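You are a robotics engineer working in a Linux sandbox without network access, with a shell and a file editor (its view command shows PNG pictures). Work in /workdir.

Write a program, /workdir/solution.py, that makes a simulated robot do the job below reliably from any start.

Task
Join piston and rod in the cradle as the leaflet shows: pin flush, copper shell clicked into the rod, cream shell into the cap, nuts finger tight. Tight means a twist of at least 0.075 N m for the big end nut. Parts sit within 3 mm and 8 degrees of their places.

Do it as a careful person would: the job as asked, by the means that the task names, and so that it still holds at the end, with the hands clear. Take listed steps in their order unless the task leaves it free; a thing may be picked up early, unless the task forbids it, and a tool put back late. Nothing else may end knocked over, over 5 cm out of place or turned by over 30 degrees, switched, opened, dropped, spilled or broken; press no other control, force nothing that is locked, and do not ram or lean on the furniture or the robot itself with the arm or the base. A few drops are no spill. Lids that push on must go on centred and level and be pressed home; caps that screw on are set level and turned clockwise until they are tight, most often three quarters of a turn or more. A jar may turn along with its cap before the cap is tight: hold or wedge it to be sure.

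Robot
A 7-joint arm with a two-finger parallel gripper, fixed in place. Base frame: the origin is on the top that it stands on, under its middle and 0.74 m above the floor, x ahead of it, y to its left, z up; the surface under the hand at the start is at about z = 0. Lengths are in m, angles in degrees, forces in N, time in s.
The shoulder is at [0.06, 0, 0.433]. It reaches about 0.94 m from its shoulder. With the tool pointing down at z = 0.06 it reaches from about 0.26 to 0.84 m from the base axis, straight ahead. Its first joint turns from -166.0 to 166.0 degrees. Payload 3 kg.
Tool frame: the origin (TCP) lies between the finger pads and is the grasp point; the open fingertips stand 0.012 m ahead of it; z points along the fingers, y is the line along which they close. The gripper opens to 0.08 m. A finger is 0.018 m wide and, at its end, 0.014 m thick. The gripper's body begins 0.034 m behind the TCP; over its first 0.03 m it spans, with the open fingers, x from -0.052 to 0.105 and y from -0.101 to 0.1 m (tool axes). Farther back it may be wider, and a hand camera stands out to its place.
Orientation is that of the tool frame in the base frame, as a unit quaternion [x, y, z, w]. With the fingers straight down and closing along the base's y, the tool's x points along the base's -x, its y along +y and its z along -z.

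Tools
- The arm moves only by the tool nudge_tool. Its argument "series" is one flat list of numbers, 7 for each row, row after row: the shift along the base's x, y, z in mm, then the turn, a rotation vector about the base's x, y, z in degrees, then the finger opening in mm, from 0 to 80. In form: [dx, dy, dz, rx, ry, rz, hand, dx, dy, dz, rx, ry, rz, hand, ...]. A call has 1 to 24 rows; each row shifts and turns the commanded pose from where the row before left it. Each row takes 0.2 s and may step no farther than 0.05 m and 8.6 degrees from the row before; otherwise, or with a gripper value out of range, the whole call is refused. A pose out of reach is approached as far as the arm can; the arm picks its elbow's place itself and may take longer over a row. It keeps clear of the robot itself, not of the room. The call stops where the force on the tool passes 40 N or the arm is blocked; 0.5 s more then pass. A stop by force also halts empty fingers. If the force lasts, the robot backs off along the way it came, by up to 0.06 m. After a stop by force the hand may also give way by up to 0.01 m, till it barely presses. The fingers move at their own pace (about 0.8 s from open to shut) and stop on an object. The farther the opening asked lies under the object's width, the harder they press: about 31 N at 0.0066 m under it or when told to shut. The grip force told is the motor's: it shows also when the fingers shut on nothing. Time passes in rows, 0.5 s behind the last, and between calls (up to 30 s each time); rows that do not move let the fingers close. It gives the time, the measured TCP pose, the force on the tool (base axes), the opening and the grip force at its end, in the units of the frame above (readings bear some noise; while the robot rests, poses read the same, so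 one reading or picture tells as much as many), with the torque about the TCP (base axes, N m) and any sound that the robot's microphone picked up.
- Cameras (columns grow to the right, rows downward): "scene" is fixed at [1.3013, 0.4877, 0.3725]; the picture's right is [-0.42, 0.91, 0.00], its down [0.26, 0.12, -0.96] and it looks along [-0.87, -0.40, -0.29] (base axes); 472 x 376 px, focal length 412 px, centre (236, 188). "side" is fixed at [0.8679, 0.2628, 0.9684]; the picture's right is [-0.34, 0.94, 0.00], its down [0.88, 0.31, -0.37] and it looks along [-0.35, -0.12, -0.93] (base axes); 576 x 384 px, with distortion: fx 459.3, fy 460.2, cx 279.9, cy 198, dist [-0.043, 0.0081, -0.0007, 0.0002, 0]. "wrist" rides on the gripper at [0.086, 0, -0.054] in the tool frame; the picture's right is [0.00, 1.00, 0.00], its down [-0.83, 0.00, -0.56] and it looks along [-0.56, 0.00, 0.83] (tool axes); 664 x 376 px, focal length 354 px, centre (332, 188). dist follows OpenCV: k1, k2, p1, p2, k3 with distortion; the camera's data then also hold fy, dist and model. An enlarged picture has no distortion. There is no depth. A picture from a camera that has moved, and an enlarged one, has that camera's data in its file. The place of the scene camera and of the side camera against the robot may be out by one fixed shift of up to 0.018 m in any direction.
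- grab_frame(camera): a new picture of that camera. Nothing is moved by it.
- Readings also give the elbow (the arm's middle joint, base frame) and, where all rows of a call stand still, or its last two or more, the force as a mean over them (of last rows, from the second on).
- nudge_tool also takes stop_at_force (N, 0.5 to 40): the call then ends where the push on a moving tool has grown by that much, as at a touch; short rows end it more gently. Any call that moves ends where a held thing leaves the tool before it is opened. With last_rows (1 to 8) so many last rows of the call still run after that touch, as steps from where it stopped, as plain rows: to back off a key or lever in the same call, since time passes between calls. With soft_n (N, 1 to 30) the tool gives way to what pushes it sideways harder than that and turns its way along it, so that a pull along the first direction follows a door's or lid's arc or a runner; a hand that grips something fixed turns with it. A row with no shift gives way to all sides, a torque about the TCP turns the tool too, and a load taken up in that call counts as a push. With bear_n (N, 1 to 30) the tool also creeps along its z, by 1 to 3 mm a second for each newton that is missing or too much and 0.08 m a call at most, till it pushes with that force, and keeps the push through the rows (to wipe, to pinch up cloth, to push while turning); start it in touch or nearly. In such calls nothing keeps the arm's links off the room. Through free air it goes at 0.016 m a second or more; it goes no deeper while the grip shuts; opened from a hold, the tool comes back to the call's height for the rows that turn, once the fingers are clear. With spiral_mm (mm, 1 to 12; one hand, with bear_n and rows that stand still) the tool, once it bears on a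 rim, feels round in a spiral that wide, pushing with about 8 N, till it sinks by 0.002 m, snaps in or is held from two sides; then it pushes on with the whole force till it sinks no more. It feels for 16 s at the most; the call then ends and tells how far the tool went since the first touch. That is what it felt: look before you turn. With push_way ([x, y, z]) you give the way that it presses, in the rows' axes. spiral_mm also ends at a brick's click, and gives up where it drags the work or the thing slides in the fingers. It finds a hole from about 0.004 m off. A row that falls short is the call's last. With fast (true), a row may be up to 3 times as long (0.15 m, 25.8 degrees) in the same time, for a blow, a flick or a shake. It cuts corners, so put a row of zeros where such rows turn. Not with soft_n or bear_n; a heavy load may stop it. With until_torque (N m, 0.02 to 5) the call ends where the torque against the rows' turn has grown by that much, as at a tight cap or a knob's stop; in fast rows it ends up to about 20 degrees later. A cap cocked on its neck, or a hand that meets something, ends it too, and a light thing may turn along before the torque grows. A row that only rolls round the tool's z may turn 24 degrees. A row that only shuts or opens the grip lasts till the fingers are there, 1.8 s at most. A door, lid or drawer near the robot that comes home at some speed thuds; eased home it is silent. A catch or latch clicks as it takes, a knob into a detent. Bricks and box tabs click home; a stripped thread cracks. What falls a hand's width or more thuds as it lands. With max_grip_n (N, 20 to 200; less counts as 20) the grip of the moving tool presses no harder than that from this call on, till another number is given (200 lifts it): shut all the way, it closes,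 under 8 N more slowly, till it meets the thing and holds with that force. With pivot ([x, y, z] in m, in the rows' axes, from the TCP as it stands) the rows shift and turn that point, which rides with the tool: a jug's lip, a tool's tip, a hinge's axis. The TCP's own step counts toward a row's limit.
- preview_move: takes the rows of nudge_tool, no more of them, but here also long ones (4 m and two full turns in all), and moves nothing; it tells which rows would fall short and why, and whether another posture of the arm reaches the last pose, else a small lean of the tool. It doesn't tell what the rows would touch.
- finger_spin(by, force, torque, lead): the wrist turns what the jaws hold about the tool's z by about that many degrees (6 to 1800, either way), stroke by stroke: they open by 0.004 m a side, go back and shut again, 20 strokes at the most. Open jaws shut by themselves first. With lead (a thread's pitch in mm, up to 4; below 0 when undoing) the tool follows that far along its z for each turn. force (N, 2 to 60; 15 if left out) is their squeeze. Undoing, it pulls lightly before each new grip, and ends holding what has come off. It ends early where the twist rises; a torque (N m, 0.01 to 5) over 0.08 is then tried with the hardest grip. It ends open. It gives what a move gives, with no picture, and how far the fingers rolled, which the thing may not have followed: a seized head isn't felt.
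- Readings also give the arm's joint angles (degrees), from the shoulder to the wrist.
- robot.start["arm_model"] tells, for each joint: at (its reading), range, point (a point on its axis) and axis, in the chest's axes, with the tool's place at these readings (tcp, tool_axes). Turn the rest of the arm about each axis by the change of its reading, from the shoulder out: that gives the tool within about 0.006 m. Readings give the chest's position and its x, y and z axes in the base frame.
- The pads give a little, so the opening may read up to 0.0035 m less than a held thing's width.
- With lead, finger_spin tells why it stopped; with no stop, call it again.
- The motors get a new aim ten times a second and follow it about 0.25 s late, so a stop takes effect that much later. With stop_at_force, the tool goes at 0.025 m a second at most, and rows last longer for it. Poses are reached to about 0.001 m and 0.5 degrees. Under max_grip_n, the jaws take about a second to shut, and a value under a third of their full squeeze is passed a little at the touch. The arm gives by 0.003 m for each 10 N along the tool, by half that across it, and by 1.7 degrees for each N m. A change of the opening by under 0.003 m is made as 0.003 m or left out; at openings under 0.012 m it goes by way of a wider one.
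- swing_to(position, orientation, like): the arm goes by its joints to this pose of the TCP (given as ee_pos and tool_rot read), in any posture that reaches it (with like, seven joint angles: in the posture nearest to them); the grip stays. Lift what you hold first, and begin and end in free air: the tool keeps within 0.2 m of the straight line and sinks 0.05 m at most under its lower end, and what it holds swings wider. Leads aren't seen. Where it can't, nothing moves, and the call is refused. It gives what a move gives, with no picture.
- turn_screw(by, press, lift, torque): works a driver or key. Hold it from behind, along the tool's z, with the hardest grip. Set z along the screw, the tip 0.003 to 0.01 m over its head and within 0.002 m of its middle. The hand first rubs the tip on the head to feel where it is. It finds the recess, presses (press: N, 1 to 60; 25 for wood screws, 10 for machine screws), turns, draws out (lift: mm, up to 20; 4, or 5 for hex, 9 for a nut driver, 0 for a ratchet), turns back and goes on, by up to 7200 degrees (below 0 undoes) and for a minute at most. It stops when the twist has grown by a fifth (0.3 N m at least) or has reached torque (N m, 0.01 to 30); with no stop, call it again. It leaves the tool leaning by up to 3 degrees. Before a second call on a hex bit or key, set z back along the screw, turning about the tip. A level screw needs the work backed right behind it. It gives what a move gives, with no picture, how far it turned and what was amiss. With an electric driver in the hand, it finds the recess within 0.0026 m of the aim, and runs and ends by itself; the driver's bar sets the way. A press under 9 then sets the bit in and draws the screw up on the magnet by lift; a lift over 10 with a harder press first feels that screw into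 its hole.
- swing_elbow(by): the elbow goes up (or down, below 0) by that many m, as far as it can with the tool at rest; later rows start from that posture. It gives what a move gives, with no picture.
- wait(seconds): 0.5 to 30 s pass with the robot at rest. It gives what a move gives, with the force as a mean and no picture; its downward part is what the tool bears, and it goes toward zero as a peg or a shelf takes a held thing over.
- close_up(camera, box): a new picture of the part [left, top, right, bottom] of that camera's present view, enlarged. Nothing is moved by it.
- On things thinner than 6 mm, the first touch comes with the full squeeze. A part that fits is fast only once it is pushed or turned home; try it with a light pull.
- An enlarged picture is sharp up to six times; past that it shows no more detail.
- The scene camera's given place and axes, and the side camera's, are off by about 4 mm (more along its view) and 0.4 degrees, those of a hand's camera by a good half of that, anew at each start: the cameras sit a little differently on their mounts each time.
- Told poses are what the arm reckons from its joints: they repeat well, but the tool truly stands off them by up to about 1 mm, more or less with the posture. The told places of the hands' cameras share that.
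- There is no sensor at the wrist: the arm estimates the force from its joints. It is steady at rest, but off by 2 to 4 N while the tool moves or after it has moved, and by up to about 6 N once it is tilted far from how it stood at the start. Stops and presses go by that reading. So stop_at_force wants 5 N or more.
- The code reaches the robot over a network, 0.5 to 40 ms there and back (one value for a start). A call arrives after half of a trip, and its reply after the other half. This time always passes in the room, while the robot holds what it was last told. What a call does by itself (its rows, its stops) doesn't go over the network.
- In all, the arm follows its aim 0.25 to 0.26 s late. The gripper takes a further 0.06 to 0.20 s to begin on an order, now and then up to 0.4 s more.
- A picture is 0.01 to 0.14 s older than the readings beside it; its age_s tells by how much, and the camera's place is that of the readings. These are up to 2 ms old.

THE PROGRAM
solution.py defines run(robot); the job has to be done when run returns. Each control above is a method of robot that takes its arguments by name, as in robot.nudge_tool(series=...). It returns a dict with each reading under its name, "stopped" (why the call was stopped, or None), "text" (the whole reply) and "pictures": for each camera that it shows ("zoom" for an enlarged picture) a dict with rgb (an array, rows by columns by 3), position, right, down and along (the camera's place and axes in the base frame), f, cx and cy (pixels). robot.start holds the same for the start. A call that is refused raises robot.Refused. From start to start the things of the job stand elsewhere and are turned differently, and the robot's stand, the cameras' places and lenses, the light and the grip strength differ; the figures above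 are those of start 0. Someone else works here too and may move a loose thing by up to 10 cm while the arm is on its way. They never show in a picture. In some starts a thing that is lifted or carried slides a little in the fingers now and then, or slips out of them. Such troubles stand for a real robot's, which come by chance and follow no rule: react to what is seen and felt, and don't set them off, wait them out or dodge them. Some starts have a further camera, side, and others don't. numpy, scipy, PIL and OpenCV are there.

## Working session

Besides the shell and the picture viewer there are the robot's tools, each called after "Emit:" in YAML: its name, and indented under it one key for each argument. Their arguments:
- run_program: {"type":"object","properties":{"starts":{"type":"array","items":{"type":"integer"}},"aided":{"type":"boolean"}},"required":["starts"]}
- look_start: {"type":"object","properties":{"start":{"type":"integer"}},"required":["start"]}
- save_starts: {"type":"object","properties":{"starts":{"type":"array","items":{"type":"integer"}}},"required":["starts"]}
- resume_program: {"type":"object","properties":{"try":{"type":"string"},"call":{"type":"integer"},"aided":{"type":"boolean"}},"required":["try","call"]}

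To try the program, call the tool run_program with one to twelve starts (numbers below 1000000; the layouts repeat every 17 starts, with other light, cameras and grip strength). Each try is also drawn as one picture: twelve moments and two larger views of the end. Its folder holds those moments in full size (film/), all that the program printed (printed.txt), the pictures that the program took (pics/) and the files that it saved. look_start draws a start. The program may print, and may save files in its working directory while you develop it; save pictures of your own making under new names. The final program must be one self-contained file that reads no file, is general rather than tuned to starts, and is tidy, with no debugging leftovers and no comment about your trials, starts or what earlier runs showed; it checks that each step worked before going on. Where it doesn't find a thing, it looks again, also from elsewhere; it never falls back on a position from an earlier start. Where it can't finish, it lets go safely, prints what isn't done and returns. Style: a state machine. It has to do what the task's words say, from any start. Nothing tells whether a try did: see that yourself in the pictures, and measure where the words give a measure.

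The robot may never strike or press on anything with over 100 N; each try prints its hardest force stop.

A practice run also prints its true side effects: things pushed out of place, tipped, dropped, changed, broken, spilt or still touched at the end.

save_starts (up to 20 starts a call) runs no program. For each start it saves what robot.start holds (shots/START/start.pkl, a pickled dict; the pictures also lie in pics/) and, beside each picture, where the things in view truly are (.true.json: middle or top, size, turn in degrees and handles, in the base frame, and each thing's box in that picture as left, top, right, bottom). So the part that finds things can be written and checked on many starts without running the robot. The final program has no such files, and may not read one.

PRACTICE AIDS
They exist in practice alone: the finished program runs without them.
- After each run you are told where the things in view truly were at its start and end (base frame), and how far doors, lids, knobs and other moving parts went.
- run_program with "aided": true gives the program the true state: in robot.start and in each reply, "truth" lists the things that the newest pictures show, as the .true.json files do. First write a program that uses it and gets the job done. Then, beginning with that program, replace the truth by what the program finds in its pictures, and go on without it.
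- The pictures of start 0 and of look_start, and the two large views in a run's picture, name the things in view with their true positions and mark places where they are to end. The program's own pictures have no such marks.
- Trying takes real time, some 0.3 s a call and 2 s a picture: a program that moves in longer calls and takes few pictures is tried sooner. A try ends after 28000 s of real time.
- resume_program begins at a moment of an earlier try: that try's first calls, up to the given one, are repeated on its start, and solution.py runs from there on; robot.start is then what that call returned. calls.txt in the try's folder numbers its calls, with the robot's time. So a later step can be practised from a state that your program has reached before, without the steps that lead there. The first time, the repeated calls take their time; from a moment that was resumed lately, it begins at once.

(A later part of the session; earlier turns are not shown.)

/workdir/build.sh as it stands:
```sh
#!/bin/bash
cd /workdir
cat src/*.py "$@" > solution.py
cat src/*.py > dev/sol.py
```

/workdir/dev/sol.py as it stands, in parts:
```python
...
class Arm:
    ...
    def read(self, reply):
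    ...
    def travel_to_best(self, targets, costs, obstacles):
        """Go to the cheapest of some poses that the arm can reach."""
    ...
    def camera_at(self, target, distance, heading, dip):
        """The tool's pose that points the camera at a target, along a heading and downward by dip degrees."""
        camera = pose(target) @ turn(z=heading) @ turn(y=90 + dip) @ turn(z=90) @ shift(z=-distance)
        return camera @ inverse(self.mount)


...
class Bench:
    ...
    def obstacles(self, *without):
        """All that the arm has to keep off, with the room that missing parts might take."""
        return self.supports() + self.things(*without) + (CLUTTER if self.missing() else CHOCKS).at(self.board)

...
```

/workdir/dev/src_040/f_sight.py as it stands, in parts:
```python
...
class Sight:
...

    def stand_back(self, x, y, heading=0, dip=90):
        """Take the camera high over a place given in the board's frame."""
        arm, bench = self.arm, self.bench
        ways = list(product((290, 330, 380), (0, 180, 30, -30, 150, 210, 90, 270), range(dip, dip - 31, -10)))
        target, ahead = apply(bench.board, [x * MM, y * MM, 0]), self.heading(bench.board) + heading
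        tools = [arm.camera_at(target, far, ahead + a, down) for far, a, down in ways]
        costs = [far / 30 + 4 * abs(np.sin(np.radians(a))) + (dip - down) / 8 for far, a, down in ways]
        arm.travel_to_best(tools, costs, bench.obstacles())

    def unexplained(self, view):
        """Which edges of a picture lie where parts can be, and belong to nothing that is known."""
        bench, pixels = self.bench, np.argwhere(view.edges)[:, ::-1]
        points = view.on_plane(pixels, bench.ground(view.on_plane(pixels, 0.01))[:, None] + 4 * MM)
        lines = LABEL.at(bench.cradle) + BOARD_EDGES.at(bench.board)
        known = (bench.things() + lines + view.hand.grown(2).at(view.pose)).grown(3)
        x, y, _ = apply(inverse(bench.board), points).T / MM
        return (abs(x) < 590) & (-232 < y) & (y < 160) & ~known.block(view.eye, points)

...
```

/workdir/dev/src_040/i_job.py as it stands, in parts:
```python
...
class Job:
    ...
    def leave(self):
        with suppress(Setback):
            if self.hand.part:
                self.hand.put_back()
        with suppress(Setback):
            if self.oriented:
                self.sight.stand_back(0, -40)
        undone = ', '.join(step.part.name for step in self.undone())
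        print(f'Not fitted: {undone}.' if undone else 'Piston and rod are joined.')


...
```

```bash
cd /workdir && cat src/a_geometry.py src/b_models.py
```

```text
"""Join a piston and its connecting rod in the cradle, as the leaflet shows.

The parts are found and measured by fitting their outlines to pictures of the hand camera.
A state machine then fetches, fits and checks them one after the other.
Poses are 4 x 4 matrices in m; the dimensions of the parts and of the hand are written in mm.
"""
from collections import Counter
from contextlib import contextmanager, suppress
from dataclasses import dataclass, replace
from functools import cache
from itertools import islice, product

import cv2
import numpy as np
from scipy.spatial import ConvexHull
from scipy.spatial.transform import Rotation

MM = 1e-3
EX, EY, EZ = np.eye(3)


# ---------------------------------------------------------------------------------- geometry

def pose(p=(0, 0, 0), R=np.eye(3)):
    T = np.eye(4)
    T[:3, :3], T[:3, 3] = R, p
    return T


def shift(x=0.0, y=0.0, z=0.0):
    """A shift given in mm."""
    return pose(np.array([x, y, z]) * MM)


def turn(x=0.0, y=0.0, z=0.0):
    """A turn given as a rotation vector in degrees."""
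    return pose(R=Rotation.from_rotvec([x, y, z], degrees=True).as_matrix())


def twist(v):
    """The pose of a small shift (m) and turn (rad)."""
    return pose(v[:3], Rotation.from_rotvec(v[3:]).as_matrix())


def inverse(T):
    return pose(-T[:3, :3].T @ T[:3, 3], T[:3, :3].T)


def apply(T, X):
    return np.asarray(X) @ T[:3, :3].T + T[:3, 3]


def moved(T, by):
    return pose(T[:3, 3] + by, T[:3, :3])


def unit(v):
    return v / np.linalg.norm(v, axis=-1, keepdims=True)


def angle(a, b):
    return np.degrees(np.arccos(np.clip(unit(a) @ unit(b), -1, 1)))


def apart(A, B):
    """How far two poses differ, in mm and in degrees."""
    rotation = Rotation.from_matrix(A[:3, :3].T @ B[:3, :3])
    return np.linalg.norm(A[:3, 3] - B[:3, 3]) / MM, np.degrees(rotation.magnitude())


def aligning(a, b):
    """The smallest turn that takes the direction a to b."""
    return pose(R=Rotation.align_vectors([b], [a])[0].as_matrix())


class Boxes:
    """Oriented boxes that stand in for things in collision tests."""

    def __init__(self, spans=()):
        spans = np.reshape(spans, (-1, 3, 2)) * MM
        self.half = (spans[..., 1] - spans[..., 0]) / 2
        self.frames = np.reshape([pose(c) for c in spans.mean(2)], (-1, 4, 4))

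    @classmethod
    def of(cls, frames, half):
        boxes = cls()
        boxes.frames, boxes.half = frames, half
        return boxes

    def at(self, T):
        return Boxes.of(T @ self.frames, self.half)

    def grown(self, by):
        return Boxes.of(self.frames, self.half + by * MM)

    def __add__(self, other):
        return Boxes.of(np.concatenate([self.frames, other.frames]), np.concatenate([self.half, other.half]))

    def gap(self, poses, other):
        """For each pose of these boxes, how far (mm, at least) they stay from all the other boxes."""
        return self.gaps(poses, other).min(1, initial=1000)

    def gaps(self, poses, other):
        """For each pose of these boxes, how far they stay from each of the other boxes."""
        poses = np.reshape(poses, (-1, 1, 4, 4))
        if len(poses) > 200:
            return np.vstack([self.gaps(half, other) for half in np.array_split(poses, 2)])
        frames = poses @ self.frames
        back = other.frames[:, :3, :3].transpose(0, 2, 1)
        R = back @ frames[:, :, None, :3, :3]
        t = (back @ (frames[:, :, None, :3, 3] - other.frames[:, :3, 3])[..., None])[..., 0]
        a, b = np.broadcast_to(self.half[:, None], t.shape), np.broadcast_to(other.half, t.shape)
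        gaps = (np.abs(t) - b - (np.abs(R) @ a[..., None])[..., 0]).max(-1)
        near = gaps < 0.04
        R, t, a, b = R[near], t[near], a[near], b[near]
        own = R.transpose(0, 2, 1)
        axes = np.concatenate([own] + [np.cross(own, e) for e in np.eye(3)], 1)
        length = np.linalg.norm(axes, axis=2)
        reach = np.abs(axes @ R) @ a[..., None] + np.abs(axes) @ b[..., None]
        along = (np.abs(axes @ t[..., None]) - reach)[..., 0] / np.maximum(length, 1e-3)
        gaps[near] = np.maximum(gaps[near], np.where(length > 1e-3, along, -1).max(1))
        return gaps.min(1, initial=1.0) / MM

    def block(self, eye, points):
        """Which of the points a box hides from the eye."""
        if len(points) > 4000:
            return np.concatenate([self.block(eye, half) for half in np.array_split(points, 2)])
        axes = self.frames[:, :3, :3]
        origin = ((eye - self.frames[:, None, :3, 3]) @ axes)
        way = (points - eye) @ axes + 1e-12
        low, high = (-self.half[:, None] - origin) / way, (self.half[:, None] - origin) / way
        enter, leave = np.minimum(low, high).max(2), np.maximum(low, high).min(2)
        return ((enter < leave) & (enter < 1) & (leave > 0)).any(0)


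def loft(rings, hollow=False):
    """A solid through rings of points; a hollow one leads from the last ring back to the first."""
    rings = np.asarray(rings, float)
    k, n = rings.shape[:2]
    faces = [[i * n + j, i * n + (j + 1) % n, (i + 1) % k * n + (j + 1) % n, (i + 1) % k * n + j]
             for i in range(k if hollow else k - 1) for j in range(n)]
    if not hollow:
        faces += [list(range(n))[::-1], list(range((k - 1) * n, k * n))]
    return rings.reshape(-1, 3) * MM, faces


def prism(outline, z0, z1):
    return loft([[(x, y, z) for x, y in outline] for z in (z0, z1)])


def block(x0, x1, y0, y1, z0, z1):
    return prism([(x0, y0), (x1, y0), (x1, y1), (x0, y1)], z0, z1)


def lathe(profile, hollow=False, n=32):
    a = np.arange(n) * 2 * np.pi / n
    return loft([np.c_[r * np.cos(a), r * np.sin(a), np.full(n, z)] for r, z in profile], hollow)


def tube(r0, r1, z0, z1, n=32):
    return lathe([(r0, z0), (r1, z0), (r1, z1), (r0, z1)], True, n)


def arc(r0, r1, z0, z1, start, end, n=17):
    section = [(r0, z0), (r1, z0), (r1, z1), (r0, z1)]
    return loft([[(r * np.cos(a), r * np.sin(a), z) for r, z in section]
                 for a in np.radians(np.linspace(start, end, n))])


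def rounded_square(half, radius):
    corners = enumerate([(1, 1), (-1, 1), (-1, -1), (1, -1)])
    return [(sx * (half - radius) + radius * np.cos(a), sy * (half - radius) + radius * np.sin(a))
            for q, (sx, sy) in corners for a in np.linspace(q, q + 1, 4) * np.pi / 2]


def put(T, solid):
    return apply(T, solid[0]), solid[1]


def twice(*solids):
    """The solids and their copies, turned half round about z."""
    return [put(turn(z=a), solid) for solid in solids for a in (0, 180)]


class Shape:
    """A thing made of solids, with the outline that it shows to a camera."""

    def __init__(self, solids):
        self.solids = solids
        triangles, edges, normals, first = [], [], [], 0
        for corners, faces in solids:
            areas = np.array([np.cross(corners[f], corners[np.roll(f, -1)]).sum(0) for f in faces])
            outward = int(np.sign(sum(n @ corners[f[0]] for n, f in zip(areas, faces))))
            sides = {}
            for normal, face in zip(outward * unit(areas), faces):
                face = [first + i for i in face]
                triangles += [[face[0], *face[i:i + 2]][::outward] for i in range(1, len(face) - 1)]
                for ends in zip(face, face[1:] + face[:1]):
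                    sides.setdefault(tuple(sorted(ends)), []).append(normal)
            edges += sides
            normals += sides.values()
            first += len(corners)
        self.corners = np.vstack([corners for corners, _ in solids])
        self.triangles, self.edges = self.corners[np.array(triangles)], self.corners[np.array(edges)]
        self.normals = np.array(normals)
        self.sharp = (self.normals[:, 0] * self.normals[:, 1]).sum(1) < 0.8
        self.boxes = Boxes([np.c_[corners.min(0), corners.max(0)] / MM for corners, _ in solids])
        self.hull = self.corners[ConvexHull(self.corners).vertices]
        self.middle = (self.corners.min(0) + self.corners.max(0)) / 2
        self.radius = np.linalg.norm(self.corners - self.middle, axis=1).max()
        self.girth = self.lines(self.middle + 0.2)[2].sum()
        self.sketches = {}

    def joined(self, other, T):
        return Shape(self.solids + [put(T, solid) for solid in other.solids])

    def hides(self, eye, points):
        """Which of the points lie behind or inside this shape, seen from the eye."""
        a, b, c = (self.triangles - eye).transpose(1, 0, 2)
        normal = np.cross(b - a, c - a)
        height = (normal * a).sum(1)
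        a, b, c, normal, height = (v[height < 0].astype(np.float32) for v in (a, b, c, normal, height))
        rays = (points - eye - 0.3 * MM * unit(points - eye)).astype(np.float32)
        hit = rays @ normal.T < height
        for p, q in ((a, b), (b, c), (c, a)):
            hit &= rays @ np.cross(p, q).T <= 0
        return hit.any(1)

    def lines(self, eye, creases=True):
        """The ends of the rims and creases that face the eye, and their lengths as it sees them."""
        front = np.einsum('eij,ej->ei', self.normals, eye - self.edges[:, 0]) > 0
        shown = (front[:, 0] != front[:, 1]) | (creases & self.sharp & front.any(1))
        start, end = self.edges[shown].transpose(1, 0, 2)
        return start, end, np.linalg.norm(np.cross(end - start, unit(start - eye)), axis=1) + 1e-9

    def outline(self, eye, count, creases=True):
        """Evenly spaced points, about count in all, on the lines that the eye sees, and the lines' directions there."""
        start, end, lengths = self.lines(eye, creases)
        total = np.cumsum(lengths)
        marks = np.arange(0, total[-1], (self.girth if creases else total[-1]) / count)
        k = np.searchsorted(total, marks).clip(0, len(total) - 1)
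        points = end[k] + ((total[k] - marks) / lengths[k])[:, None] * (start[k] - end[k])
        seen = ~self.hides(eye, points)
        return points[seen], unit(end - start)[k[seen]]

    def sketch(self, eye):
        """A coarse outline, shared by nearby places of the eye."""
        key = tuple(np.round(unit(eye - self.middle) * 7))
        if key not in self.sketches:
            self.sketches[key] = self.outline(self.middle + unit(np.array(key)) * 0.25, 200)
        return self.sketches[key]


# ------------------------------------------------------------------------------------ models
# The cradle's frame has its origin on the table under the cup, x along the board and y toward
# the post. A part's frame has x along its bore and z upward, as the part sits in the cradle.

BORE = turn(*[120 / np.sqrt(3)] * 3)            # lays a solid of revolution along x
BOARD_TOP, PLATE_TOP, CUP_FLOOR, TABLE_FRONT = 12.0, 24.0, 45.8, -235.0
PIN_HEIGHT, ROD_LENGTH, STUD_Y, STUD_TOP = 25.6, 104.8, 29.5, 134.2
CAP_HEIGHT, CAP_BACK, NUT_HEIGHT, PITCH, PIN_LENGTH = 19.6, 29.3, 13.4, 1.25, 54.0
ROD_LEAN = 7.0
PISTON_SEAT = shift(z=CUP_FLOOR)
ROD_SEAT = shift(z=CUP_FLOOR + PIN_HEIGHT) @ turn(x=-ROD_LEAN)

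CRADLE = Shape([
    loft([[(x, y, z) for x, y in rounded_square(half, 7)] for half, z in [(80, 12), (80, 23.2), (79, 24.2)]]),
    block(-55, 55, -75, -60.8, 24.2, 24.3),
    lathe([(37.8, 45), (37.8, 53.9), (32.9, 53.9), (32, 52), (32, CUP_FLOOR)]),
    block(-11.8, 11.8, 56, 73.6, 24.2, 160.3),
    put(ROD_SEAT, block(-16.9, 16.9, 37.3, 48.3, 83.3, 99)),
    *[put(ROD_SEAT, prism([(s * 10.5, 37.3), (s * 10.5, 31), (s * 12.5, 28.6), (s * 15, 28.6), (s * 16.9, 31),
                           (s * 16.9, 37.3)], 83.3, 99)) for s in (1, -1)]])
PISTON = Shape([
    lathe([(30.8, 0.5), (30.8, 11.6)]),
    *twice(arc(27.9, 31, 11.6, 47.1, 46, 134, 11),
           put(shift(z=PIN_HEIGHT) @ BORE, tube(8.2, 12.45, 11.3, 26.3)),
           block(18, 20.9, 11, 22, 11.6, 35.6), block(18, 20.9, -22, -11, 11.6, 35.6))])
ROD = Shape([
    put(BORE, tube(8.7, 12.3, -9.85, 9.85)),
    put(BORE, prism([(-8.5, 9), (8.5, 9), (14.45, 81), (-14.45, 81)], -6.5, 6.5)),
    put(shift(z=ROD_LENGTH) @ BORE, arc(21.65, 27.6, -10, 10, 180, 360)),
    *twice(block(-10, 10, 21.8, 36.5, 87.3, ROD_LENGTH),
           put(shift(y=STUD_Y), lathe([(3.7, ROD_LENGTH), (3.7, STUD_TOP - 1), (2.7, STUD_TOP)], n=16)))])
PIN = Shape([put(BORE, tube(4.3, 7.9, -26.8, 26.8))])
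SHELL = Shape([put(BORE, arc(19.5, 21.5, -9.82, 9.82, 180, 360))])
CAP_SECTIONS = [(37.4, 0, CAP_HEIGHT), (21.65, 0, CAP_HEIGHT), (21.2, 4.4, CAP_HEIGHT), (19.4, 9.6, CAP_HEIGHT),
                (17.2, 13.1, 21.6), (14.7, 15.9, 23.4), (11.95, 18.05, 24.9), (11.9, 18.1, 29.3), (8.1, 20.1, 29.3),
                (4.1, 21.3, 29.3)]              # y, and the lowest and highest z there
CAP = Shape([
    loft([[(-10, y, low), (10, y, low), (10, y, high), (-10, y, high)]
          for y, low, high in [*CAP_SECTIONS, (0, 21.65, 29.3), *np.array(CAP_SECTIONS[::-1]) * [-1, 1, 1]]]),
    *twice(loft([[(4.6 * np.cos(a), max(STUD_Y + 4.6 * np.sin(a), inner), z) for a in np.arange(16) * np.pi / 8]
                 for inner, z in [(27.6, 0), (0, CAP_HEIGHT)]]))])
NUT = Shape([lathe([(7.5, -5.7), (7.5, 5.7)], n=6), tube(4.3, 6.3, -NUT_HEIGHT / 2, NUT_HEIGHT / 2, 24)])

# The furniture of the job in the cradle's frame. The leaflet is allowed any place behind the board.
LEVEL = Boxes([[-1000, 1000, -1000, 1000, -100, 0]])
TABLE = Boxes([[-600, 600, TABLE_FRONT, 420, -100, 0]])
BOARD = Boxes([[-310, 310, -170, 130, 0, BOARD_TOP]])
RAILS = Boxes([[-310, -296, -160, 120, 12, 25], [296, 310, -160, 120, 12, 25]])
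CHOCKS = Boxes([[215, 245, -4, 3, 12, 17], [215, 245, 17, 24, 12, 17]])
FIXTURE = (Boxes([[-80, 80, -80, 80, 12, 24.5], [-12, 12, 56, 74, 24, 161]])
           + sum((Boxes([[-38, 38, -16, 16, 24, 54]]).at(turn(z=a)) for a in (0, 45, 90, 135)), Boxes())
           + Boxes([[-17, 17, 37.3, 49, 83, 100], [-17, -10.5, 28, 38, 83, 100],
                    [10.5, 17, 28, 38, 83, 100]]).at(ROD_SEAT))
BOLTS = Boxes([[x - 7, x + 7, y - 7, y + 7, 24, 30] for x in (-69, 69) for y in (-69, 69)])
LABEL = Boxes([[-55, 55, -75, -61, 24, 27]])
BOARD_EDGES = Boxes([[-310, 310, -170, -169, 0, 14], [-310, 310, 129, 130, 0, 14]])
CLUTTER = Boxes([[-500, 500, -250, 150, 0, 90]])       # where parts that are not yet found may stand
LEAFLET = Boxes([[-330, 330, 0, 330, -150, 0]]).at(shift(y=152) @ turn(x=54))

# The robot's stand and column in the base frame, and the hand in the tool's frame.
STAND = Boxes([[-210, 152, -132, 217, 68, 102], [-80, 130, -70, 70, 100, 520], [-200, -120, 150, 230, 100, 1200]])
HAND = Boxes([[-21, 21, -103, 103, -65, -34], [-32, 32, -104, 104, -112, -65], [-54, -30, -17, 17, -83, -42],
              [72, 108, -20, 20, -86, -48], [28, 80, -10, 10, -104, -74]])
WRIST = sum((Boxes([[-47, 47, -33, 33, -290, -110]]).at(turn(z=a)) for a in (0, 90)),
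            Boxes([[-42, 42, -95, 108, -152, -110]]))
MOUNT = shift(85.7, 0, -54.8) @ turn(y=-34.24) @ turn(z=90)


def fingers(opening):
    """The boxes of both fingers at an opening in mm."""
    parts = [(6.3, 14.2, 8, 11.9), (8.1, 14.2, 8, 10.6), (8.9, 14.2, -5.5, 8.9), (10.5, 19, -14, -5.5),
             (10.5, 25, -34, -14)]
    finger = Boxes([[-half, half, opening / 2, opening / 2 + thick, z0, z1] for half, thick, z0, z1 in parts])
    return finger + finger.at(turn(z=180))


def fingertips(opening):
    """The shape of both fingertips, which tells where the camera sits on its mount."""
    side = [(8.8, -5.5), (8.8, 8.6), (7.9, 10.5), (6, 11.8), (-6, 11.8), (-7.9, 10.5), (-8.8, 8.6), (-8.8, -5.5)]
    return Shape(twice(*[loft([[(x, opening / 2 + y, z) for x, z in side] for y in ends])
                         for ends in [(0, 9.3), (9.3, 14.2)]]))
```

```bash
cd /workdir && python3 - <<'E'
import re
p='src/f_sight.py'; s=open(p).read()
old='''    def unexplained(self, view):'''
new='''    def retire(self):
        """Take the hand well clear of the work."""
        ways = np.array(list(product((480, 400, 320), range(0, 360, 30), (60, 75))))
        tools = [self.arm.camera_at(self.bench.fixture.middle, *way) for way in ways]
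        self.arm.travel_to_best(tools, -ways[:, 0] / 25, self.bench.obstacles())

    def unexplained(self, view):'''
assert old in s; s=s.replace(old,new,1)
s=s.replace("def stand_back(self, x, y, heading=0, dip=90):","def stand_back(self, x, y, heading, dip):")
open(p,'w').write(s)
p='src/i_job.py'; s=open(p).read()
s=s.replace("self.sight.stand_back(0, -40)","self.sight.retire()")
open(p,'w').write(s)
E
grep -n "stand_back" src/*.py; ./build.sh; cat src/c_vision.py
```

```text
src/f_sight.py:77:    def stand_back(self, x, y, heading, dip):
src/f_sight.py:236:                    self.stand_back(x, y, heading, dip)


# ------------------------------------------------------------------------------------ vision

CHANCE = 0.35       # the share of any outline that falls on edges in a busy picture


class View:
    """A picture with its camera's pose and the edges that it shows."""
    BINS = 12

    def __init__(self, picture, correction=np.eye(4)):
        axes = np.c_[picture['right'], picture['down'], picture['along']]
        self.told = pose(picture['position'], Rotation.from_matrix(axes).as_matrix())
        self.pose = self.nominal = self.told @ correction
        self.f, self.centre = picture['f'], np.array([picture['cx'], picture['cy']]) - 0.5
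        self.tone = cv2.GaussianBlur(np.log(np.float32(picture['rgb']) + 20), (0, 0), 1.0)
        self.size = np.array(self.tone.shape[1::-1])
        self.hand = Boxes()
        dx, dy = (cv2.Sobel(self.tone, cv2.CV_32F, *order) / 8 for order in ((1, 0), (0, 1)))
        channel = np.argmax(dx ** 2 + dy ** 2, 2)[..., None]
        dx, dy = (np.take_along_axis(d, channel, 2)[..., 0] for d in (dx, dy))
        self.noise = max(float(np.median(np.hypot(dx, dy))), 0.003)
        self.edges = cv2.Canny(np.int16(dx * 1e4), np.int16(dy * 1e4), self.noise * 2.5e4,
                               self.noise * 4.5e4, L2gradient=True) > 0
        self.facing, self.strength = np.arctan2(dy, dx)[self.edges], np.hypot(dx, dy)[self.edges] / self.noise
        self.distance = np.ones((self.BINS, *self.edges.shape), np.uint8)       # to edges, in quarter pixels
        for k, layer in enumerate(self.distance):
            layer[self.edges] = np.abs(np.sin(self.facing - k * np.pi / self.BINS)) > 0.3
            layer[:] = 4 * np.minimum(cv2.distanceTransform(layer, cv2.DIST_L2, 3), 63.75)

    @property
    def eye(self):
        return self.pose[:3, 3]

    def project(self, points):
        local = (points - self.eye) @ self.pose[:3, :3]
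        return self.centre + self.f * local[..., :2] / np.maximum(local[..., 2:], 1e-3)

    def on_plane(self, pixels, height):
        """Where the rays of some pixels meet a level plane."""
        flat = (np.asarray(pixels) - self.centre) / self.f
        rays = np.concatenate([flat, np.ones_like(flat[..., :1])], -1) @ self.pose[:3, :3].T
        return self.eye + rays * (height - self.eye[2]) / np.minimum(rays[..., 2:], -1e-3)

    def scale(self, point):
        """Pixels for each mm at a point."""
        return self.f * MM / max((point - self.eye) @ self.pose[:3, 2], 0.02)

    def inside(self, pixels):
        return ((pixels > 3) & (pixels < self.size - 4)).all(-1)

    def trace(self, points, directions):
        """The pixels of points on edges, and the edges' normals in the picture."""
        pixels = self.project(points)
        along = self.project(points + 1e-4 * directions) - pixels
        return pixels, unit(along[:, ::-1] * [1, -1] + 1e-12)

    def bins(self, normals):
        return np.round(np.arctan2(normals[:, 1], normals[:, 0]) * self.BINS / np.pi).astype(int) % self.BINS

    def visible(self, shape, T, others=(), count=500, creases=True):
        """The outline of a shape, in its own frame, as far as nothing hides it in this view."""
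        points, directions = shape.outline(apply(inverse(T), self.eye), count, creases)
        world = apply(T, points)
        seen = self.inside(self.project(world)) & ~self.hand.at(self.pose).block(self.eye, world)
        for other, place in others:
            back = inverse(place)
            seen &= ~other.hides(apply(back, self.eye), apply(back, world))
        return points[seen], directions[seen]

    def search(self, pixels, normals, reach):
        """How far along its normal the likeliest edge lies from each pixel, and how clear it is."""
        steps = np.arange(-int(2 * reach) - 3, int(2 * reach) + 4)
        profile = 0
        for aside in (-1.5, 0, 1.5):
            start = pixels + aside * normals[:, ::-1] * [1, -1]
            at = (start[:, None] + steps[:, None] * normals[:, None]).astype(np.float32)
            profile = profile + cv2.remap(self.tone, at, None, cv2.INTER_LINEAR, None, cv2.BORDER_REPLICATE) / 3
        slope = np.abs(profile[:, 2:] - profile[:, :-2]).max(2) / 2
        before, here, after = slope[:, :-2], slope[:, 1:-1], slope[:, 2:]
        clarity = np.clip((here / self.noise - 2) / 6, 0, 1) * ((here > before) & (here >= after))
        offset = steps[2:-2] + 0.5 * (before - after) / np.minimum(before - 2 * here + after, -1e-9)
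        likely = np.sqrt(clarity) * here ** 0.25 * np.exp(-0.5 * (steps[2:-2] / reach) ** 2)
        best = np.arange(len(pixels)), likely.argmax(1)
        return np.where(clarity[best] > 0, offset[best], 0), clarity[best]


def stitch(upper, lower):
    """Two pictures, one above the other and at the same exposure."""
    gain = np.float32(np.median((upper[-1] + 1.0) / (lower[0] + 1.0), axis=0))
    return np.vstack([upper / np.sqrt(gain), lower * np.sqrt(gain)])


def hits(shape, T, views, others=()):
    """For each visible point of a shape's outline, whether it lies on an edge of the pictures."""
    found = []
    for view in views:
        points, directions = view.visible(shape, T, others)
        pixels, normals = view.trace(apply(T, points), directions @ T[:3, :3].T)
        x, y = np.round(pixels).astype(int).T
        slack = max(1.5, 0.35 * view.scale(apply(T, shape.middle)))
        found += list(view.distance[view.bins(normals), y, x] <= 4 * slack)
    return np.array(found)


def agreement(shape, T, views, others=()):
    """The share of a shape's visible outline that the pictures bear out."""
    found = hits(shape, T, views, others)
    return found.sum() / max(len(found), 60 * len(views))


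def evidence(shape, T, views, others=()):
    """How much more of a shape's outline the pictures bear out than chance would."""
    return (hits(shape, T, views, others) - CHANCE).sum()


def edge_equations(view, T, outline, reach):
    """Weighted equations for the twist of a pose that brings an outline onto a picture's edges."""
    points, directions = outline
    world = apply(T, points)
    pixels, normals = view.trace(world, directions @ T[:3, :3].T)
    scale = view.scale(world.mean(0))
    reach = max(reach * scale, 1.5)
    offset, clarity = view.search(pixels, normals, reach)
    local = (world - view.eye) @ view.pose[:3, :3]
    pull = np.c_[normals, -(normals * local[:, :2]).sum(1) / local[:, 2]] * view.f / local[:, 2:]
    pull = pull @ view.pose[:3, :3].T
    weight = np.sqrt(clarity) / (1 + (offset / (0.6 * reach)) ** 2) / (1.0 + 0.3 * scale + 0.3 * reach)
    return world, pull * weight[:, None], offset * weight


def twist_rows(T, world, pull):
    """How a twist of the frame T moves points along their pull."""
    pull, arm = pull @ T[:3, :3], (world - T[:3, 3]) @ T[:3, :3]
    return np.c_[pull, np.cross(arm, pull)]


def spread(mm, degrees):
    """Standard deviations of a twist."""
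    return np.r_[np.broadcast_to(mm, 3) * MM, np.radians(np.broadcast_to(degrees, 3))]


def refine(shape, T, views, doubt, reaches, others=(), anchors=(), sway=0.4, about=None):
    """Fit the pose of a shape to pictures, from a guess with the given doubt about a frame of the shape.

    Each view may stand off its pose by about sway mm; anchors, things with known poses, tell how.
    Returns the pose; the views' poses are corrected in place.
    """
    deviation = np.r_[doubt, np.full(3 * len(views), sway * MM + 1e-9)]
    about = pose(shape.middle) if about is None else about
    state, guess = np.zeros(len(deviation)), T
    for view in views:
        view.pose = view.nominal
    for reach in reaches:
        things = [(shape, T), *anchors]
        outlines = [[view.visible(*thing, [*others, *things[:k], *things[k + 1:]], creases=reach < 0.8)
                     for k, thing in enumerate(things)] for view in views]
        for _ in range(2):
            normal, right = np.diag(deviation ** -2), -state / deviation ** 2
            for i, view in enumerate(views):
                for k, outline in enumerate(outlines[i]):
                    if len(outline[0]) < 8:
                        continue
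                    place = things[k][1] if k else T
                    world, pull, offset = edge_equations(view, place, outline, min(reach, 1.0) if k else reach)
                    rows = np.zeros((len(pull), len(state)))
                    rows[:, 6 + 3 * i:9 + 3 * i] = -pull
                    if k == 0:
                        rows[:, :6] = twist_rows(T @ about, world, pull)
                    normal, right = normal + rows.T @ rows, right + rows.T @ offset
            state = state + np.linalg.solve(normal, right)
            T = guess @ about @ twist(state[:6]) @ inverse(about)
            for i, view in enumerate(views):
                view.pose = moved(view.nominal, state[6 + 3 * i:9 + 3 * i])
    return T


def match(shape, guesses, view, radius, slack, level=True):
    """Slide each guessed pose over the picture by up to radius mm, on its level or across the view.

    Returns the poses, the best first.
    """
    scale = view.scale(apply(guesses[0], shape.middle))
    slack = max(slack * scale, 1.5)
    stride, span = max(int(slack), 1), int(radius * scale)
    steps = np.arange(-(span // stride), span // stride + 1) * stride
    pad = span + 1
    table = np.uint8(255 * np.exp(-0.5 * (np.arange(256) / 4 / slack) ** 2))
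    merit = np.pad([cv2.LUT(layer, table) for layer in view.distance], [(0, 0), (pad, pad), (pad, pad)])
    slides = (steps[:, None] * merit.shape[2] + steps).ravel()
    results = []
    for T in guesses:
        eye = apply(inverse(T), view.eye)
        points, directions = shape.sketch(eye) if len(guesses) > 80 else view.visible(shape, T, count=300)
        pixels, normals = view.trace(apply(T, points), directions @ T[:3, :3].T)
        seen = view.inside(pixels)
        x, y = np.round(pixels[seen]).astype(int).T + pad
        cells = np.ravel_multi_index((view.bins(normals[seen]), y, x), merit.shape)
        scores = merit.ravel()[cells[:, None] + slides].sum(0) / 255 - CHANCE * seen.sum()
        slide = steps[list(divmod(scores.argmax(), len(steps)))][::-1]
        middle = apply(T, shape.middle)
        if level:
            found = view.on_plane(view.project(middle) + slide, middle[2])
        else:
            found = middle + view.pose[:3, :2] @ slide * MM / view.scale(middle)
        results.append((scores.max(), moved(T, found - middle)))
    return [T for _, T in sorted(results, key=lambda result: -result[0])]


def calibrate(cradle, views, finger_view, tips):
    """Fit the camera's error on its mount and the cradle's pose to pictures of the cradle and the fingertips."""
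    finger_view.pose = finger_view.told = MOUNT
    finger_view.hand = Boxes()
    sights = [(finger_view, tips, np.eye(4))] + [(view, CRADLE, cradle) for view in views]
    slides = [T[:3, 3] - match(shape, [T], view, 14, 1.0, level=False)[0][:3, 3] for view, shape, T in sights]
    state = np.r_[np.zeros(12), np.ravel(slides)]
    deviation = np.r_[spread(3, 0.25), spread([20, 20, 1], [0.03, 0.03, 5]),
                      np.repeat([0.02] + [0.5] * len(views), 3) * MM]
    for reach in (1.5, 1.5, 1.5, 1, 1, 1, 0.7, 0.5, 0.3, 0.3):
        correction, place = twist(state[:6]), cradle @ twist(state[6:12])
        normal, right = np.diag(deviation ** -2), -state / deviation ** 2
        for i, (view, shape, T) in enumerate(sights):
            own, T = slice(12 + 3 * i, 15 + 3 * i), place if i else T
            view.pose = moved(view.told @ correction, state[own])
            world, pull, offset = edge_equations(view, T, view.visible(shape, T, (), 900, reach < 0.8), reach)
            rows = np.zeros((len(pull), len(state)))
            rows[:, :6], rows[:, own] = -twist_rows(view.pose, world, pull), -pull
            if i:
                rows[:, 6:12] = twist_rows(T, world, pull)
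            normal, right = normal + rows.T @ rows, right + rows.T @ offset
        state = state + np.linalg.solve(normal, right)
    return twist(state[:6]), cradle @ twist(state[6:12])


def peaks(field, width, count):
    """The pixels and heights of the highest peaks of a field."""
    rows, columns = np.nonzero((field > 0) & (field == cv2.dilate(field, np.ones((int(width) | 1,) * 2, np.uint8))))
    best = np.argsort(-field[rows, columns])[:count]
    return np.c_[columns, rows][best], field[rows, columns][best]


def green_spots(view, count=3):
    """The places at the height of the cradle's plate that are greenest against their surroundings."""
    green = view.tone[..., 1] - view.tone[..., 0]
    width = 50 * view.scale(view.on_plane(view.centre, 0))
    contrast = cv2.GaussianBlur(green, (0, 0), width) - cv2.GaussianBlur(green, (0, 0), 2 * width)
    return view.on_plane(peaks(contrast, 31, count)[0], PLATE_TOP * MM) * [1, 1, 0]


def busy_spots(view, chosen, radius, count):
    """The pixels round which the chosen edges of a picture run in most directions, and how busy it is there."""
    width, cell = 0.55 * radius / MM * view.scale(view.on_plane(view.centre, 0)), 4
    rows, columns = np.array(np.nonzero(view.edges)) // cell
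    weights = chosen * np.clip(view.strength / 15, 0, 1)
    sums = np.zeros((*(view.size[::-1] // cell + 1), 3))
    np.add.at(sums, (rows, columns), weights[:, None] * np.cos(np.outer(view.facing, [0, 2, 2]) - [0, 0, np.pi / 2]))
    sums = cv2.GaussianBlur(sums, (0, 0), width / cell, borderType=cv2.BORDER_CONSTANT)
    pixels, heights = peaks(sums[..., 0] - 0.75 * np.hypot(sums[..., 1], sums[..., 2]), 2 * width / cell, count)
    return (pixels + 0.5) * cell, heights * width / cell ** 2


def redness(view, T):
    """How much redder than blue a shell looks."""
    points = [(x, 20.5 * np.cos(a), -20.5 * np.sin(a)) for x in (-6, 0, 6) for a in np.linspace(0.2, np.pi - 0.2, 15)]
    x, y = np.clip(view.project(apply(T, np.array(points) * MM)), 0, view.size - 1).astype(int).T
    return np.median(view.tone[y, x, 0] - view.tone[y, x, 2])


def wobbles(shape):
    """Small turns about a shape's middle."""
    about = pose(shape.middle)
    return np.array([about @ turn(*a) @ inverse(about) for a in product((-7, -3.5, 0, 3.5, 7), repeat=3)])


def attitudes(shape, ups=None):
    """Poses about a shape's middle, turned all round each of some upward directions; by default, all that differ."""
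    step = np.clip(0.22 / shape.radius, 3, 15)
    if ups is None:
        step, height = max(step, 10), np.linspace(-0.995, 0.995, 240)
        around = np.arange(len(height)) * np.pi * (3 - np.sqrt(5))
        ups = np.c_[np.sqrt(1 - height ** 2)[:, None] * np.c_[np.cos(around), np.sin(around)], height]
        ups = ups[ups[:, 1] > 0]
    yaws = [turn(z=a) for a in np.arange(0, 360, step)]
    return np.concatenate([yaws @ (aligning(up, EZ) @ pose(-shape.middle)) for up in ups])
```

```bash
cd /workdir && ./build.sh && md5sum solution.py && (setsid nohup dev/memwatch.sh 3600 >/dev/null 2>&1 &)
```

```text
b2cf615fa1ba072e2ac9c7fb0cd3fa8d  solution.py
```

Emit:
run_program:
  starts: [725,726,728,729,817,819,821,824]

```text
start 725: the program ran to its end; ended at 1155 s after 638 calls; force stops 0; side effects: none; picture: runs/042_start725/film.png
truly, at the start (base frame, m): slipper piston middle [0.23, -0.14, 0.036], turned 0.0 degrees; forged rod middle [0.241, -0.245, 0.022], turned -98.0 degrees; bright piston pin middle [0.67, -0.135, 0.02], turned -87.0 degrees; big end cap middle [0.581, -0.101, 0.027], turned -57.0 degrees; copper rod shell middle [0.598, -0.176, 0.023], turned 74.0 degrees; cream cap shell middle [0.622, -0.354, 0.011], turned 136.0 degrees; big end nut middle [0.507, -0.283, 0.019], turned 94.0 degrees; big end nut middle [0.453, -0.336, 0.007], turned 57.0 degrees; piston leaflet middle [0.446, 0.127, 0.133], turned -5.0 degrees; piston cradle middle [0.44, -0.145, 0.089], turned 0.0 degrees; piston job board middle [0.44, -0.165, 0.012], turned 0.0 degrees
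truly, at the end (base frame, m): slipper piston middle [0.44, -0.146, 0.069], turned -1.0 degrees; forged rod middle [0.44, -0.138, 0.132], turned 179.0 degrees; bright piston pin middle [0.44, -0.146, 0.071], turned 89.0 degrees; big end cap middle [0.44, -0.13, 0.19], turned -1.0 degrees; copper rod shell middle [0.44, -0.134, 0.164], turned 179.0 degrees; cream cap shell middle [0.44, -0.13, 0.186], turned 180.0 degrees; big end nut middle [0.44, -0.158, 0.205], turned 74.0 degrees; big end nut middle [0.441, -0.1, 0.197], turned 17.0 degrees; piston cradle middle [0.44, -0.145, 0.089], turned 0.0 degrees
Piston and rod are joined.

start 726: the program ran to its end; ended at 2019 s after 1218 calls; force stops 0; side effects: none; picture: runs/042_start726/film.png
truly, at the start (base frame, m): slipper piston middle [0.303, 0.178, 0.036], turned -63.0 degrees; forged rod middle [0.344, 0.068, 0.022], turned -52.0 degrees; bright piston pin middle [0.569, 0.449, 0.02], turned -41.0 degrees; big end cap middle [0.501, 0.072, 0.015], turned -44.0 degrees; copper rod shell middle [0.486, 0.148, 0.023], turned -59.0 degrees; cream cap shell middle [0.599, 0.231, 0.023], turned 44.0 degrees; big end nut middle [0.738, 0.458, 0.007], turned 135.0 degrees; big end nut middle [0.615, 0.551, 0.007], turned 171.0 degrees; piston cradle middle [0.414, 0.279, 0.089], turned 45.0 degrees; piston job board middle [0.428, 0.265, 0.012], turned 45.0 degrees; piston leaflet middle [0.212, 0.501, 0.133], turned 53.0 degrees
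truly, at the end (base frame, m): slipper piston middle [0.414, 0.279, 0.069], turned 44.0 degrees; forged rod middle [0.408, 0.284, 0.132], turned -136.0 degrees; bright piston pin middle [0.413, 0.279, 0.071], turned -46.0 degrees; big end cap middle [0.403, 0.29, 0.19], turned 44.0 degrees; copper rod shell middle [0.405, 0.287, 0.164], turned 44.0 degrees; cream cap shell middle [0.403, 0.29, 0.186], turned -137.0 degrees; big end nut middle [0.422, 0.27, 0.205], turned 177.0 degrees; big end nut middle [0.382, 0.312, 0.197], turned -60.0 degrees; piston cradle middle [0.414, 0.279, 0.089], turned 45.0 degrees
Setback: the piston has slipped out of the fingers.
Setback: the copper shell is not where it seemed to be.
Setback: the cream shell has slipped out of the fingers.
Setback: the fingers met something on their way to the cream shell.
Setback: the fingers met something on their way to the cream shell.
Setback: the fingers met something on their way to the cream shell.
Setback: the cream shell has slipped out of the fingers.
Piston and rod are joined.

start 728: the program ran to its end; ended at 1412 s after 783 calls; force stops 0; side effects: none; picture: runs/042_start728/film.png
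truly, at the start (base frame, m): slipper piston middle [0.277, 0.24, 0.036], turned 45.0 degrees; forged rod middle [0.309, 0.104, 0.022], turned -52.0 degrees; bright piston pin middle [0.534, 0.484, 0.02], turned -42.0 degrees; big end cap middle [0.686, 0.506, 0.015], turned -167.0 degrees; copper rod shell middle [0.457, 0.124, 0.011], turned 102.0 degrees; cream cap shell middle [0.41, 0.175, 0.023], turned -178.0 degrees; big end nut middle [0.538, 0.21, 0.007], turned 69.0 degrees; big end nut middle [0.616, 0.265, 0.007], turned -103.0 degrees
truly, at the end (base frame, m): slipper piston middle [0.379, 0.314, 0.069], turned 45.0 degrees; forged rod middle [0.373, 0.32, 0.132], turned -136.0 degrees; bright piston pin middle [0.379, 0.314, 0.071], turned 135.0 degrees; big end cap middle [0.368, 0.326, 0.19], turned -136.0 degrees; copper rod shell middle [0.37, 0.323, 0.164], turned -136.0 degrees; cream cap shell middle [0.368, 0.326, 0.186], turned -136.0 degrees; big end nut middle [0.387, 0.305, 0.205], turned -180.0 degrees; big end nut middle [0.346, 0.347, 0.197], turned -116.0 degrees; piston cradle middle [0.378, 0.315, 0.089], turned 45.0 degrees
Setback: the second nut is not where it seemed to be.
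Piston and rod are joined.

start 729: the program ran to its end; ended at 1281 s after 689 calls; force stops 0; side effects: none; picture: runs/042_start729/film.png
truly, at the start (base frame, m): slipper piston middle [0.362, 0.239, 0.036], turned -12.0 degrees; forged rod middle [0.202, 0.139, 0.022], turned -65.0 degrees; bright piston pin middle [0.428, 0.52, 0.02], turned -42.0 degrees; big end cap middle [0.358, 0.45, 0.027], turned 128.0 degrees; copper rod shell middle [0.604, 0.513, 0.011], turned -10.0 degrees; cream cap shell middle [0.445, 0.303, 0.023], turned 27.0 degrees; big end nut middle [0.634, 0.424, 0.007], turned 142.0 degrees; big end nut middle [0.345, 0.499, 0.019], turned 46.0 degrees; piston cradle middle [0.272, 0.35, 0.089], turned 45.0 degrees; piston job board middle [0.286, 0.336, 0.012], turned 45.0 degrees
truly, at the end (base frame, m): slipper piston middle [0.273, 0.35, 0.069], turned 45.0 degrees; forged rod middle [0.267, 0.355, 0.132], turned -136.0 degrees; bright piston pin middle [0.272, 0.349, 0.071], turned 135.0 degrees; big end cap middle [0.261, 0.361, 0.19], turned -136.0 degrees; copper rod shell middle [0.264, 0.358, 0.164], turned 44.0 degrees; cream cap shell middle [0.262, 0.361, 0.186], turned 43.0 degrees; big end nut middle [0.281, 0.34, 0.205], turned 118.0 degrees; big end nut middle [0.24, 0.383, 0.198], turned 0.0 degrees; piston cradle middle [0.272, 0.35, 0.089], turned 45.0 degrees
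Piston and rod are joined.

start 817: the program ran to its end; ended at 1391 s after 802 calls; force stops 0; side effects: none; picture: runs/042_start817/film.png
truly, at the start (base frame, m): slipper piston middle [0.181, 0.306, 0.036], turned -27.0 degrees; forged rod middle [0.273, 0.139, 0.022], turned -54.0 degrees; bright piston pin middle [0.498, 0.52, 0.02], turned -43.0 degrees; big end cap middle [0.457, 0.483, 0.027], turned 38.0 degrees; copper rod shell middle [0.562, 0.307, 0.011], turned 152.0 degrees; cream cap shell middle [0.426, 0.439, 0.023], turned 79.0 degrees; big end nut middle [0.488, 0.346, 0.019], turned 69.0 degrees; big end nut middle [0.715, 0.484, 0.007], turned -142.0 degrees; piston leaflet middle [0.192, 0.617, 0.133], turned 56.0 degrees; piston cradle middle [0.343, 0.35, 0.089], turned 45.0 degrees; piston job board middle [0.357, 0.336, 0.012], turned 45.0 degrees
truly, at the end (base frame, m): slipper piston middle [0.343, 0.35, 0.069], turned -136.0 degrees; forged rod middle [0.338, 0.355, 0.132], turned -136.0 degrees; bright piston pin middle [0.343, 0.349, 0.071], turned -46.0 degrees; big end cap middle [0.332, 0.36, 0.19], turned 44.0 degrees; copper rod shell middle [0.335, 0.358, 0.164], turned -136.0 degrees; cream cap shell middle [0.332, 0.36, 0.186], turned 46.0 degrees; big end nut middle [0.351, 0.34, 0.205], turned -2.0 degrees; big end nut middle [0.311, 0.383, 0.198], turned -121.0 degrees; piston cradle middle [0.343, 0.35, 0.089], turned 45.0 degrees
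Piston and rod are joined.

start 819: the program ran to its end; ended at 1688 s after 1010 calls; force stops 0; side effects: none; picture: runs/042_start819/film.png
truly, at the start (base frame, m): slipper piston middle [0.219, 0.31, 0.036], turned 179.0 degrees; forged rod middle [0.345, 0.241, 0.022], turned -9.0 degrees; bright piston pin middle [0.235, 0.67, 0.02], turned 2.0 degrees; big end cap middle [0.434, 0.58, 0.017], turned -51.0 degrees; copper rod shell middle [0.149, 0.565, 0.023], turned 1.0 degrees; cream cap shell middle [0.349, 0.599, 0.023], turned 28.0 degrees; big end nut middle [0.217, 0.57, 0.019], turned 40.0 degrees; big end nut middle [0.435, 0.432, 0.007], turned 175.0 degrees; piston cradle middle [0.245, 0.44, 0.089], turned 90.0 degrees; piston job board middle [0.265, 0.44, 0.012], turned 90.0 degrees; piston leaflet middle [-0.088, 0.463, 0.133], turned 95.0 degrees
truly, at the end (base frame, m): slipper piston middle [0.246, 0.44, 0.069], turned 89.0 degrees; forged rod middle [0.238, 0.44, 0.132], turned 89.0 degrees; bright piston pin middle [0.246, 0.439, 0.071], turned -1.0 degrees; big end cap middle [0.23, 0.44, 0.19], turned -91.0 degrees; copper rod shell middle [0.234, 0.44, 0.164], turned -91.0 degrees; cream cap shell middle [0.23, 0.44, 0.186], turned 89.0 degrees; big end nut middle [0.2, 0.441, 0.197], turned 45.0 degrees; big end nut middle [0.258, 0.439, 0.205], turned 103.0 degrees; piston cradle middle [0.245, 0.44, 0.089], turned 90.0 degrees
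Setback: the piston has slipped out of the fingers.
Setback: the cap has slipped out of the fingers.
Setback: the second nut has slipped out of the fingers.
Piston and rod are joined.

start 821: the program ran to its end; ended at 1543 s after 871 calls; force stops 0; side effects: none; picture: runs/042_start821/film.png
truly, at the start (base frame, m): slipper piston middle [0.283, 0.06, 0.036], turned 4.0 degrees; forged rod middle [0.241, -0.095, 0.022], turned -99.0 degrees; bright piston pin middle [0.67, 0.015, 0.02], turned -88.0 degrees; big end cap middle [0.511, -0.122, 0.027], turned -46.0 degrees; copper rod shell middle [0.324, -0.187, 0.01], turned -85.0 degrees; cream cap shell middle [0.591, -0.175, 0.017], turned -153.0 degrees; big end nut middle [0.781, 0.124, 0.007], turned 92.0 degrees; big end nut middle [0.455, -0.196, 0.007], turned -152.0 degrees; piston leaflet middle [0.347, 0.318, 0.133], turned -7.0 degrees; piston cradle middle [0.44, 0.005, 0.089], turned 0.0 degrees; piston job board middle [0.44, -0.015, 0.012], turned 0.0 degrees
truly, at the end (base frame, m): slipper piston middle [0.44, 0.004, 0.069], turned 179.0 degrees; forged rod middle [0.44, 0.012, 0.132], turned 179.0 degrees; bright piston pin middle [0.439, 0.004, 0.071], turned -91.0 degrees; big end cap middle [0.44, 0.02, 0.19], turned -1.0 degrees; copper rod shell middle [0.44, 0.016, 0.164], turned 179.0 degrees; cream cap shell middle [0.44, 0.02, 0.186], turned 180.0 degrees; big end nut middle [0.44, 0.05, 0.197], turned 16.0 degrees; big end nut middle [0.44, -0.008, 0.205], turned 115.0 degrees; piston cradle middle [0.44, 0.005, 0.089], turned 0.0 degrees
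Setback: the second nut is not where it seemed to be.
Piston and rod are joined.

start 824: the program ran to its end; ended at 1430 s after 805 calls; force stops 0; side effects: none; picture: runs/042_start824/film.png
truly, at the start (base frame, m): slipper piston middle [0.262, 0.134, 0.036], turned 45.0 degrees; forged rod middle [0.344, 0.068, 0.022], turned -51.0 degrees; bright piston pin middle [0.569, 0.449, 0.02], turned -44.0 degrees; big end cap middle [0.54, 0.143, 0.021], turned 66.0 degrees; copper rod shell middle [0.76, 0.427, 0.011], turned 96.0 degrees; cream cap shell middle [0.59, 0.301, 0.023], turned 152.0 degrees; big end nut middle [0.501, 0.343, 0.019], turned -121.0 degrees; big end nut middle [0.36, 0.369, 0.019], turned 117.0 degrees; piston cradle middle [0.414, 0.279, 0.089], turned 45.0 degrees; piston job board middle [0.428, 0.265, 0.012], turned 45.0 degrees
truly, at the end (base frame, m): slipper piston middle [0.414, 0.279, 0.069], turned 44.0 degrees; forged rod middle [0.408, 0.284, 0.132], turned -136.0 degrees; bright piston pin middle [0.414, 0.279, 0.071], turned 134.0 degrees; big end cap middle [0.402, 0.29, 0.19], turned -137.0 degrees; copper rod shell middle [0.405, 0.287, 0.164], turned 42.0 degrees; cream cap shell middle [0.403, 0.29, 0.186], turned -137.0 degrees; big end nut middle [0.382, 0.312, 0.198], turned 179.0 degrees; big end nut middle [0.422, 0.27, 0.205], turned 55.0 degrees; piston cradle middle [0.413, 0.279, 0.089], turned 45.0 degrees
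Piston and rod are joined.
```

```bash
cd /workdir; cat /tmp/mem.txt; pkill -f memwatch; cp solution.py dev/final_042.py; ls runs/042_start726/film; grep -n -i -E "stop|force|thud|heard" runs/042_start726/calls.txt | head -20
```

```text
00_0s.png
01_47s.png
02_102s.png
03_189s.png
04_292s.png
05_448s.png
06_653s.png
07_811s.png
08_1001s.png
09_1299s.png
10_1650s.png
11_2019s.pngcat: /tmp/mem.txt: No such file or directory
```

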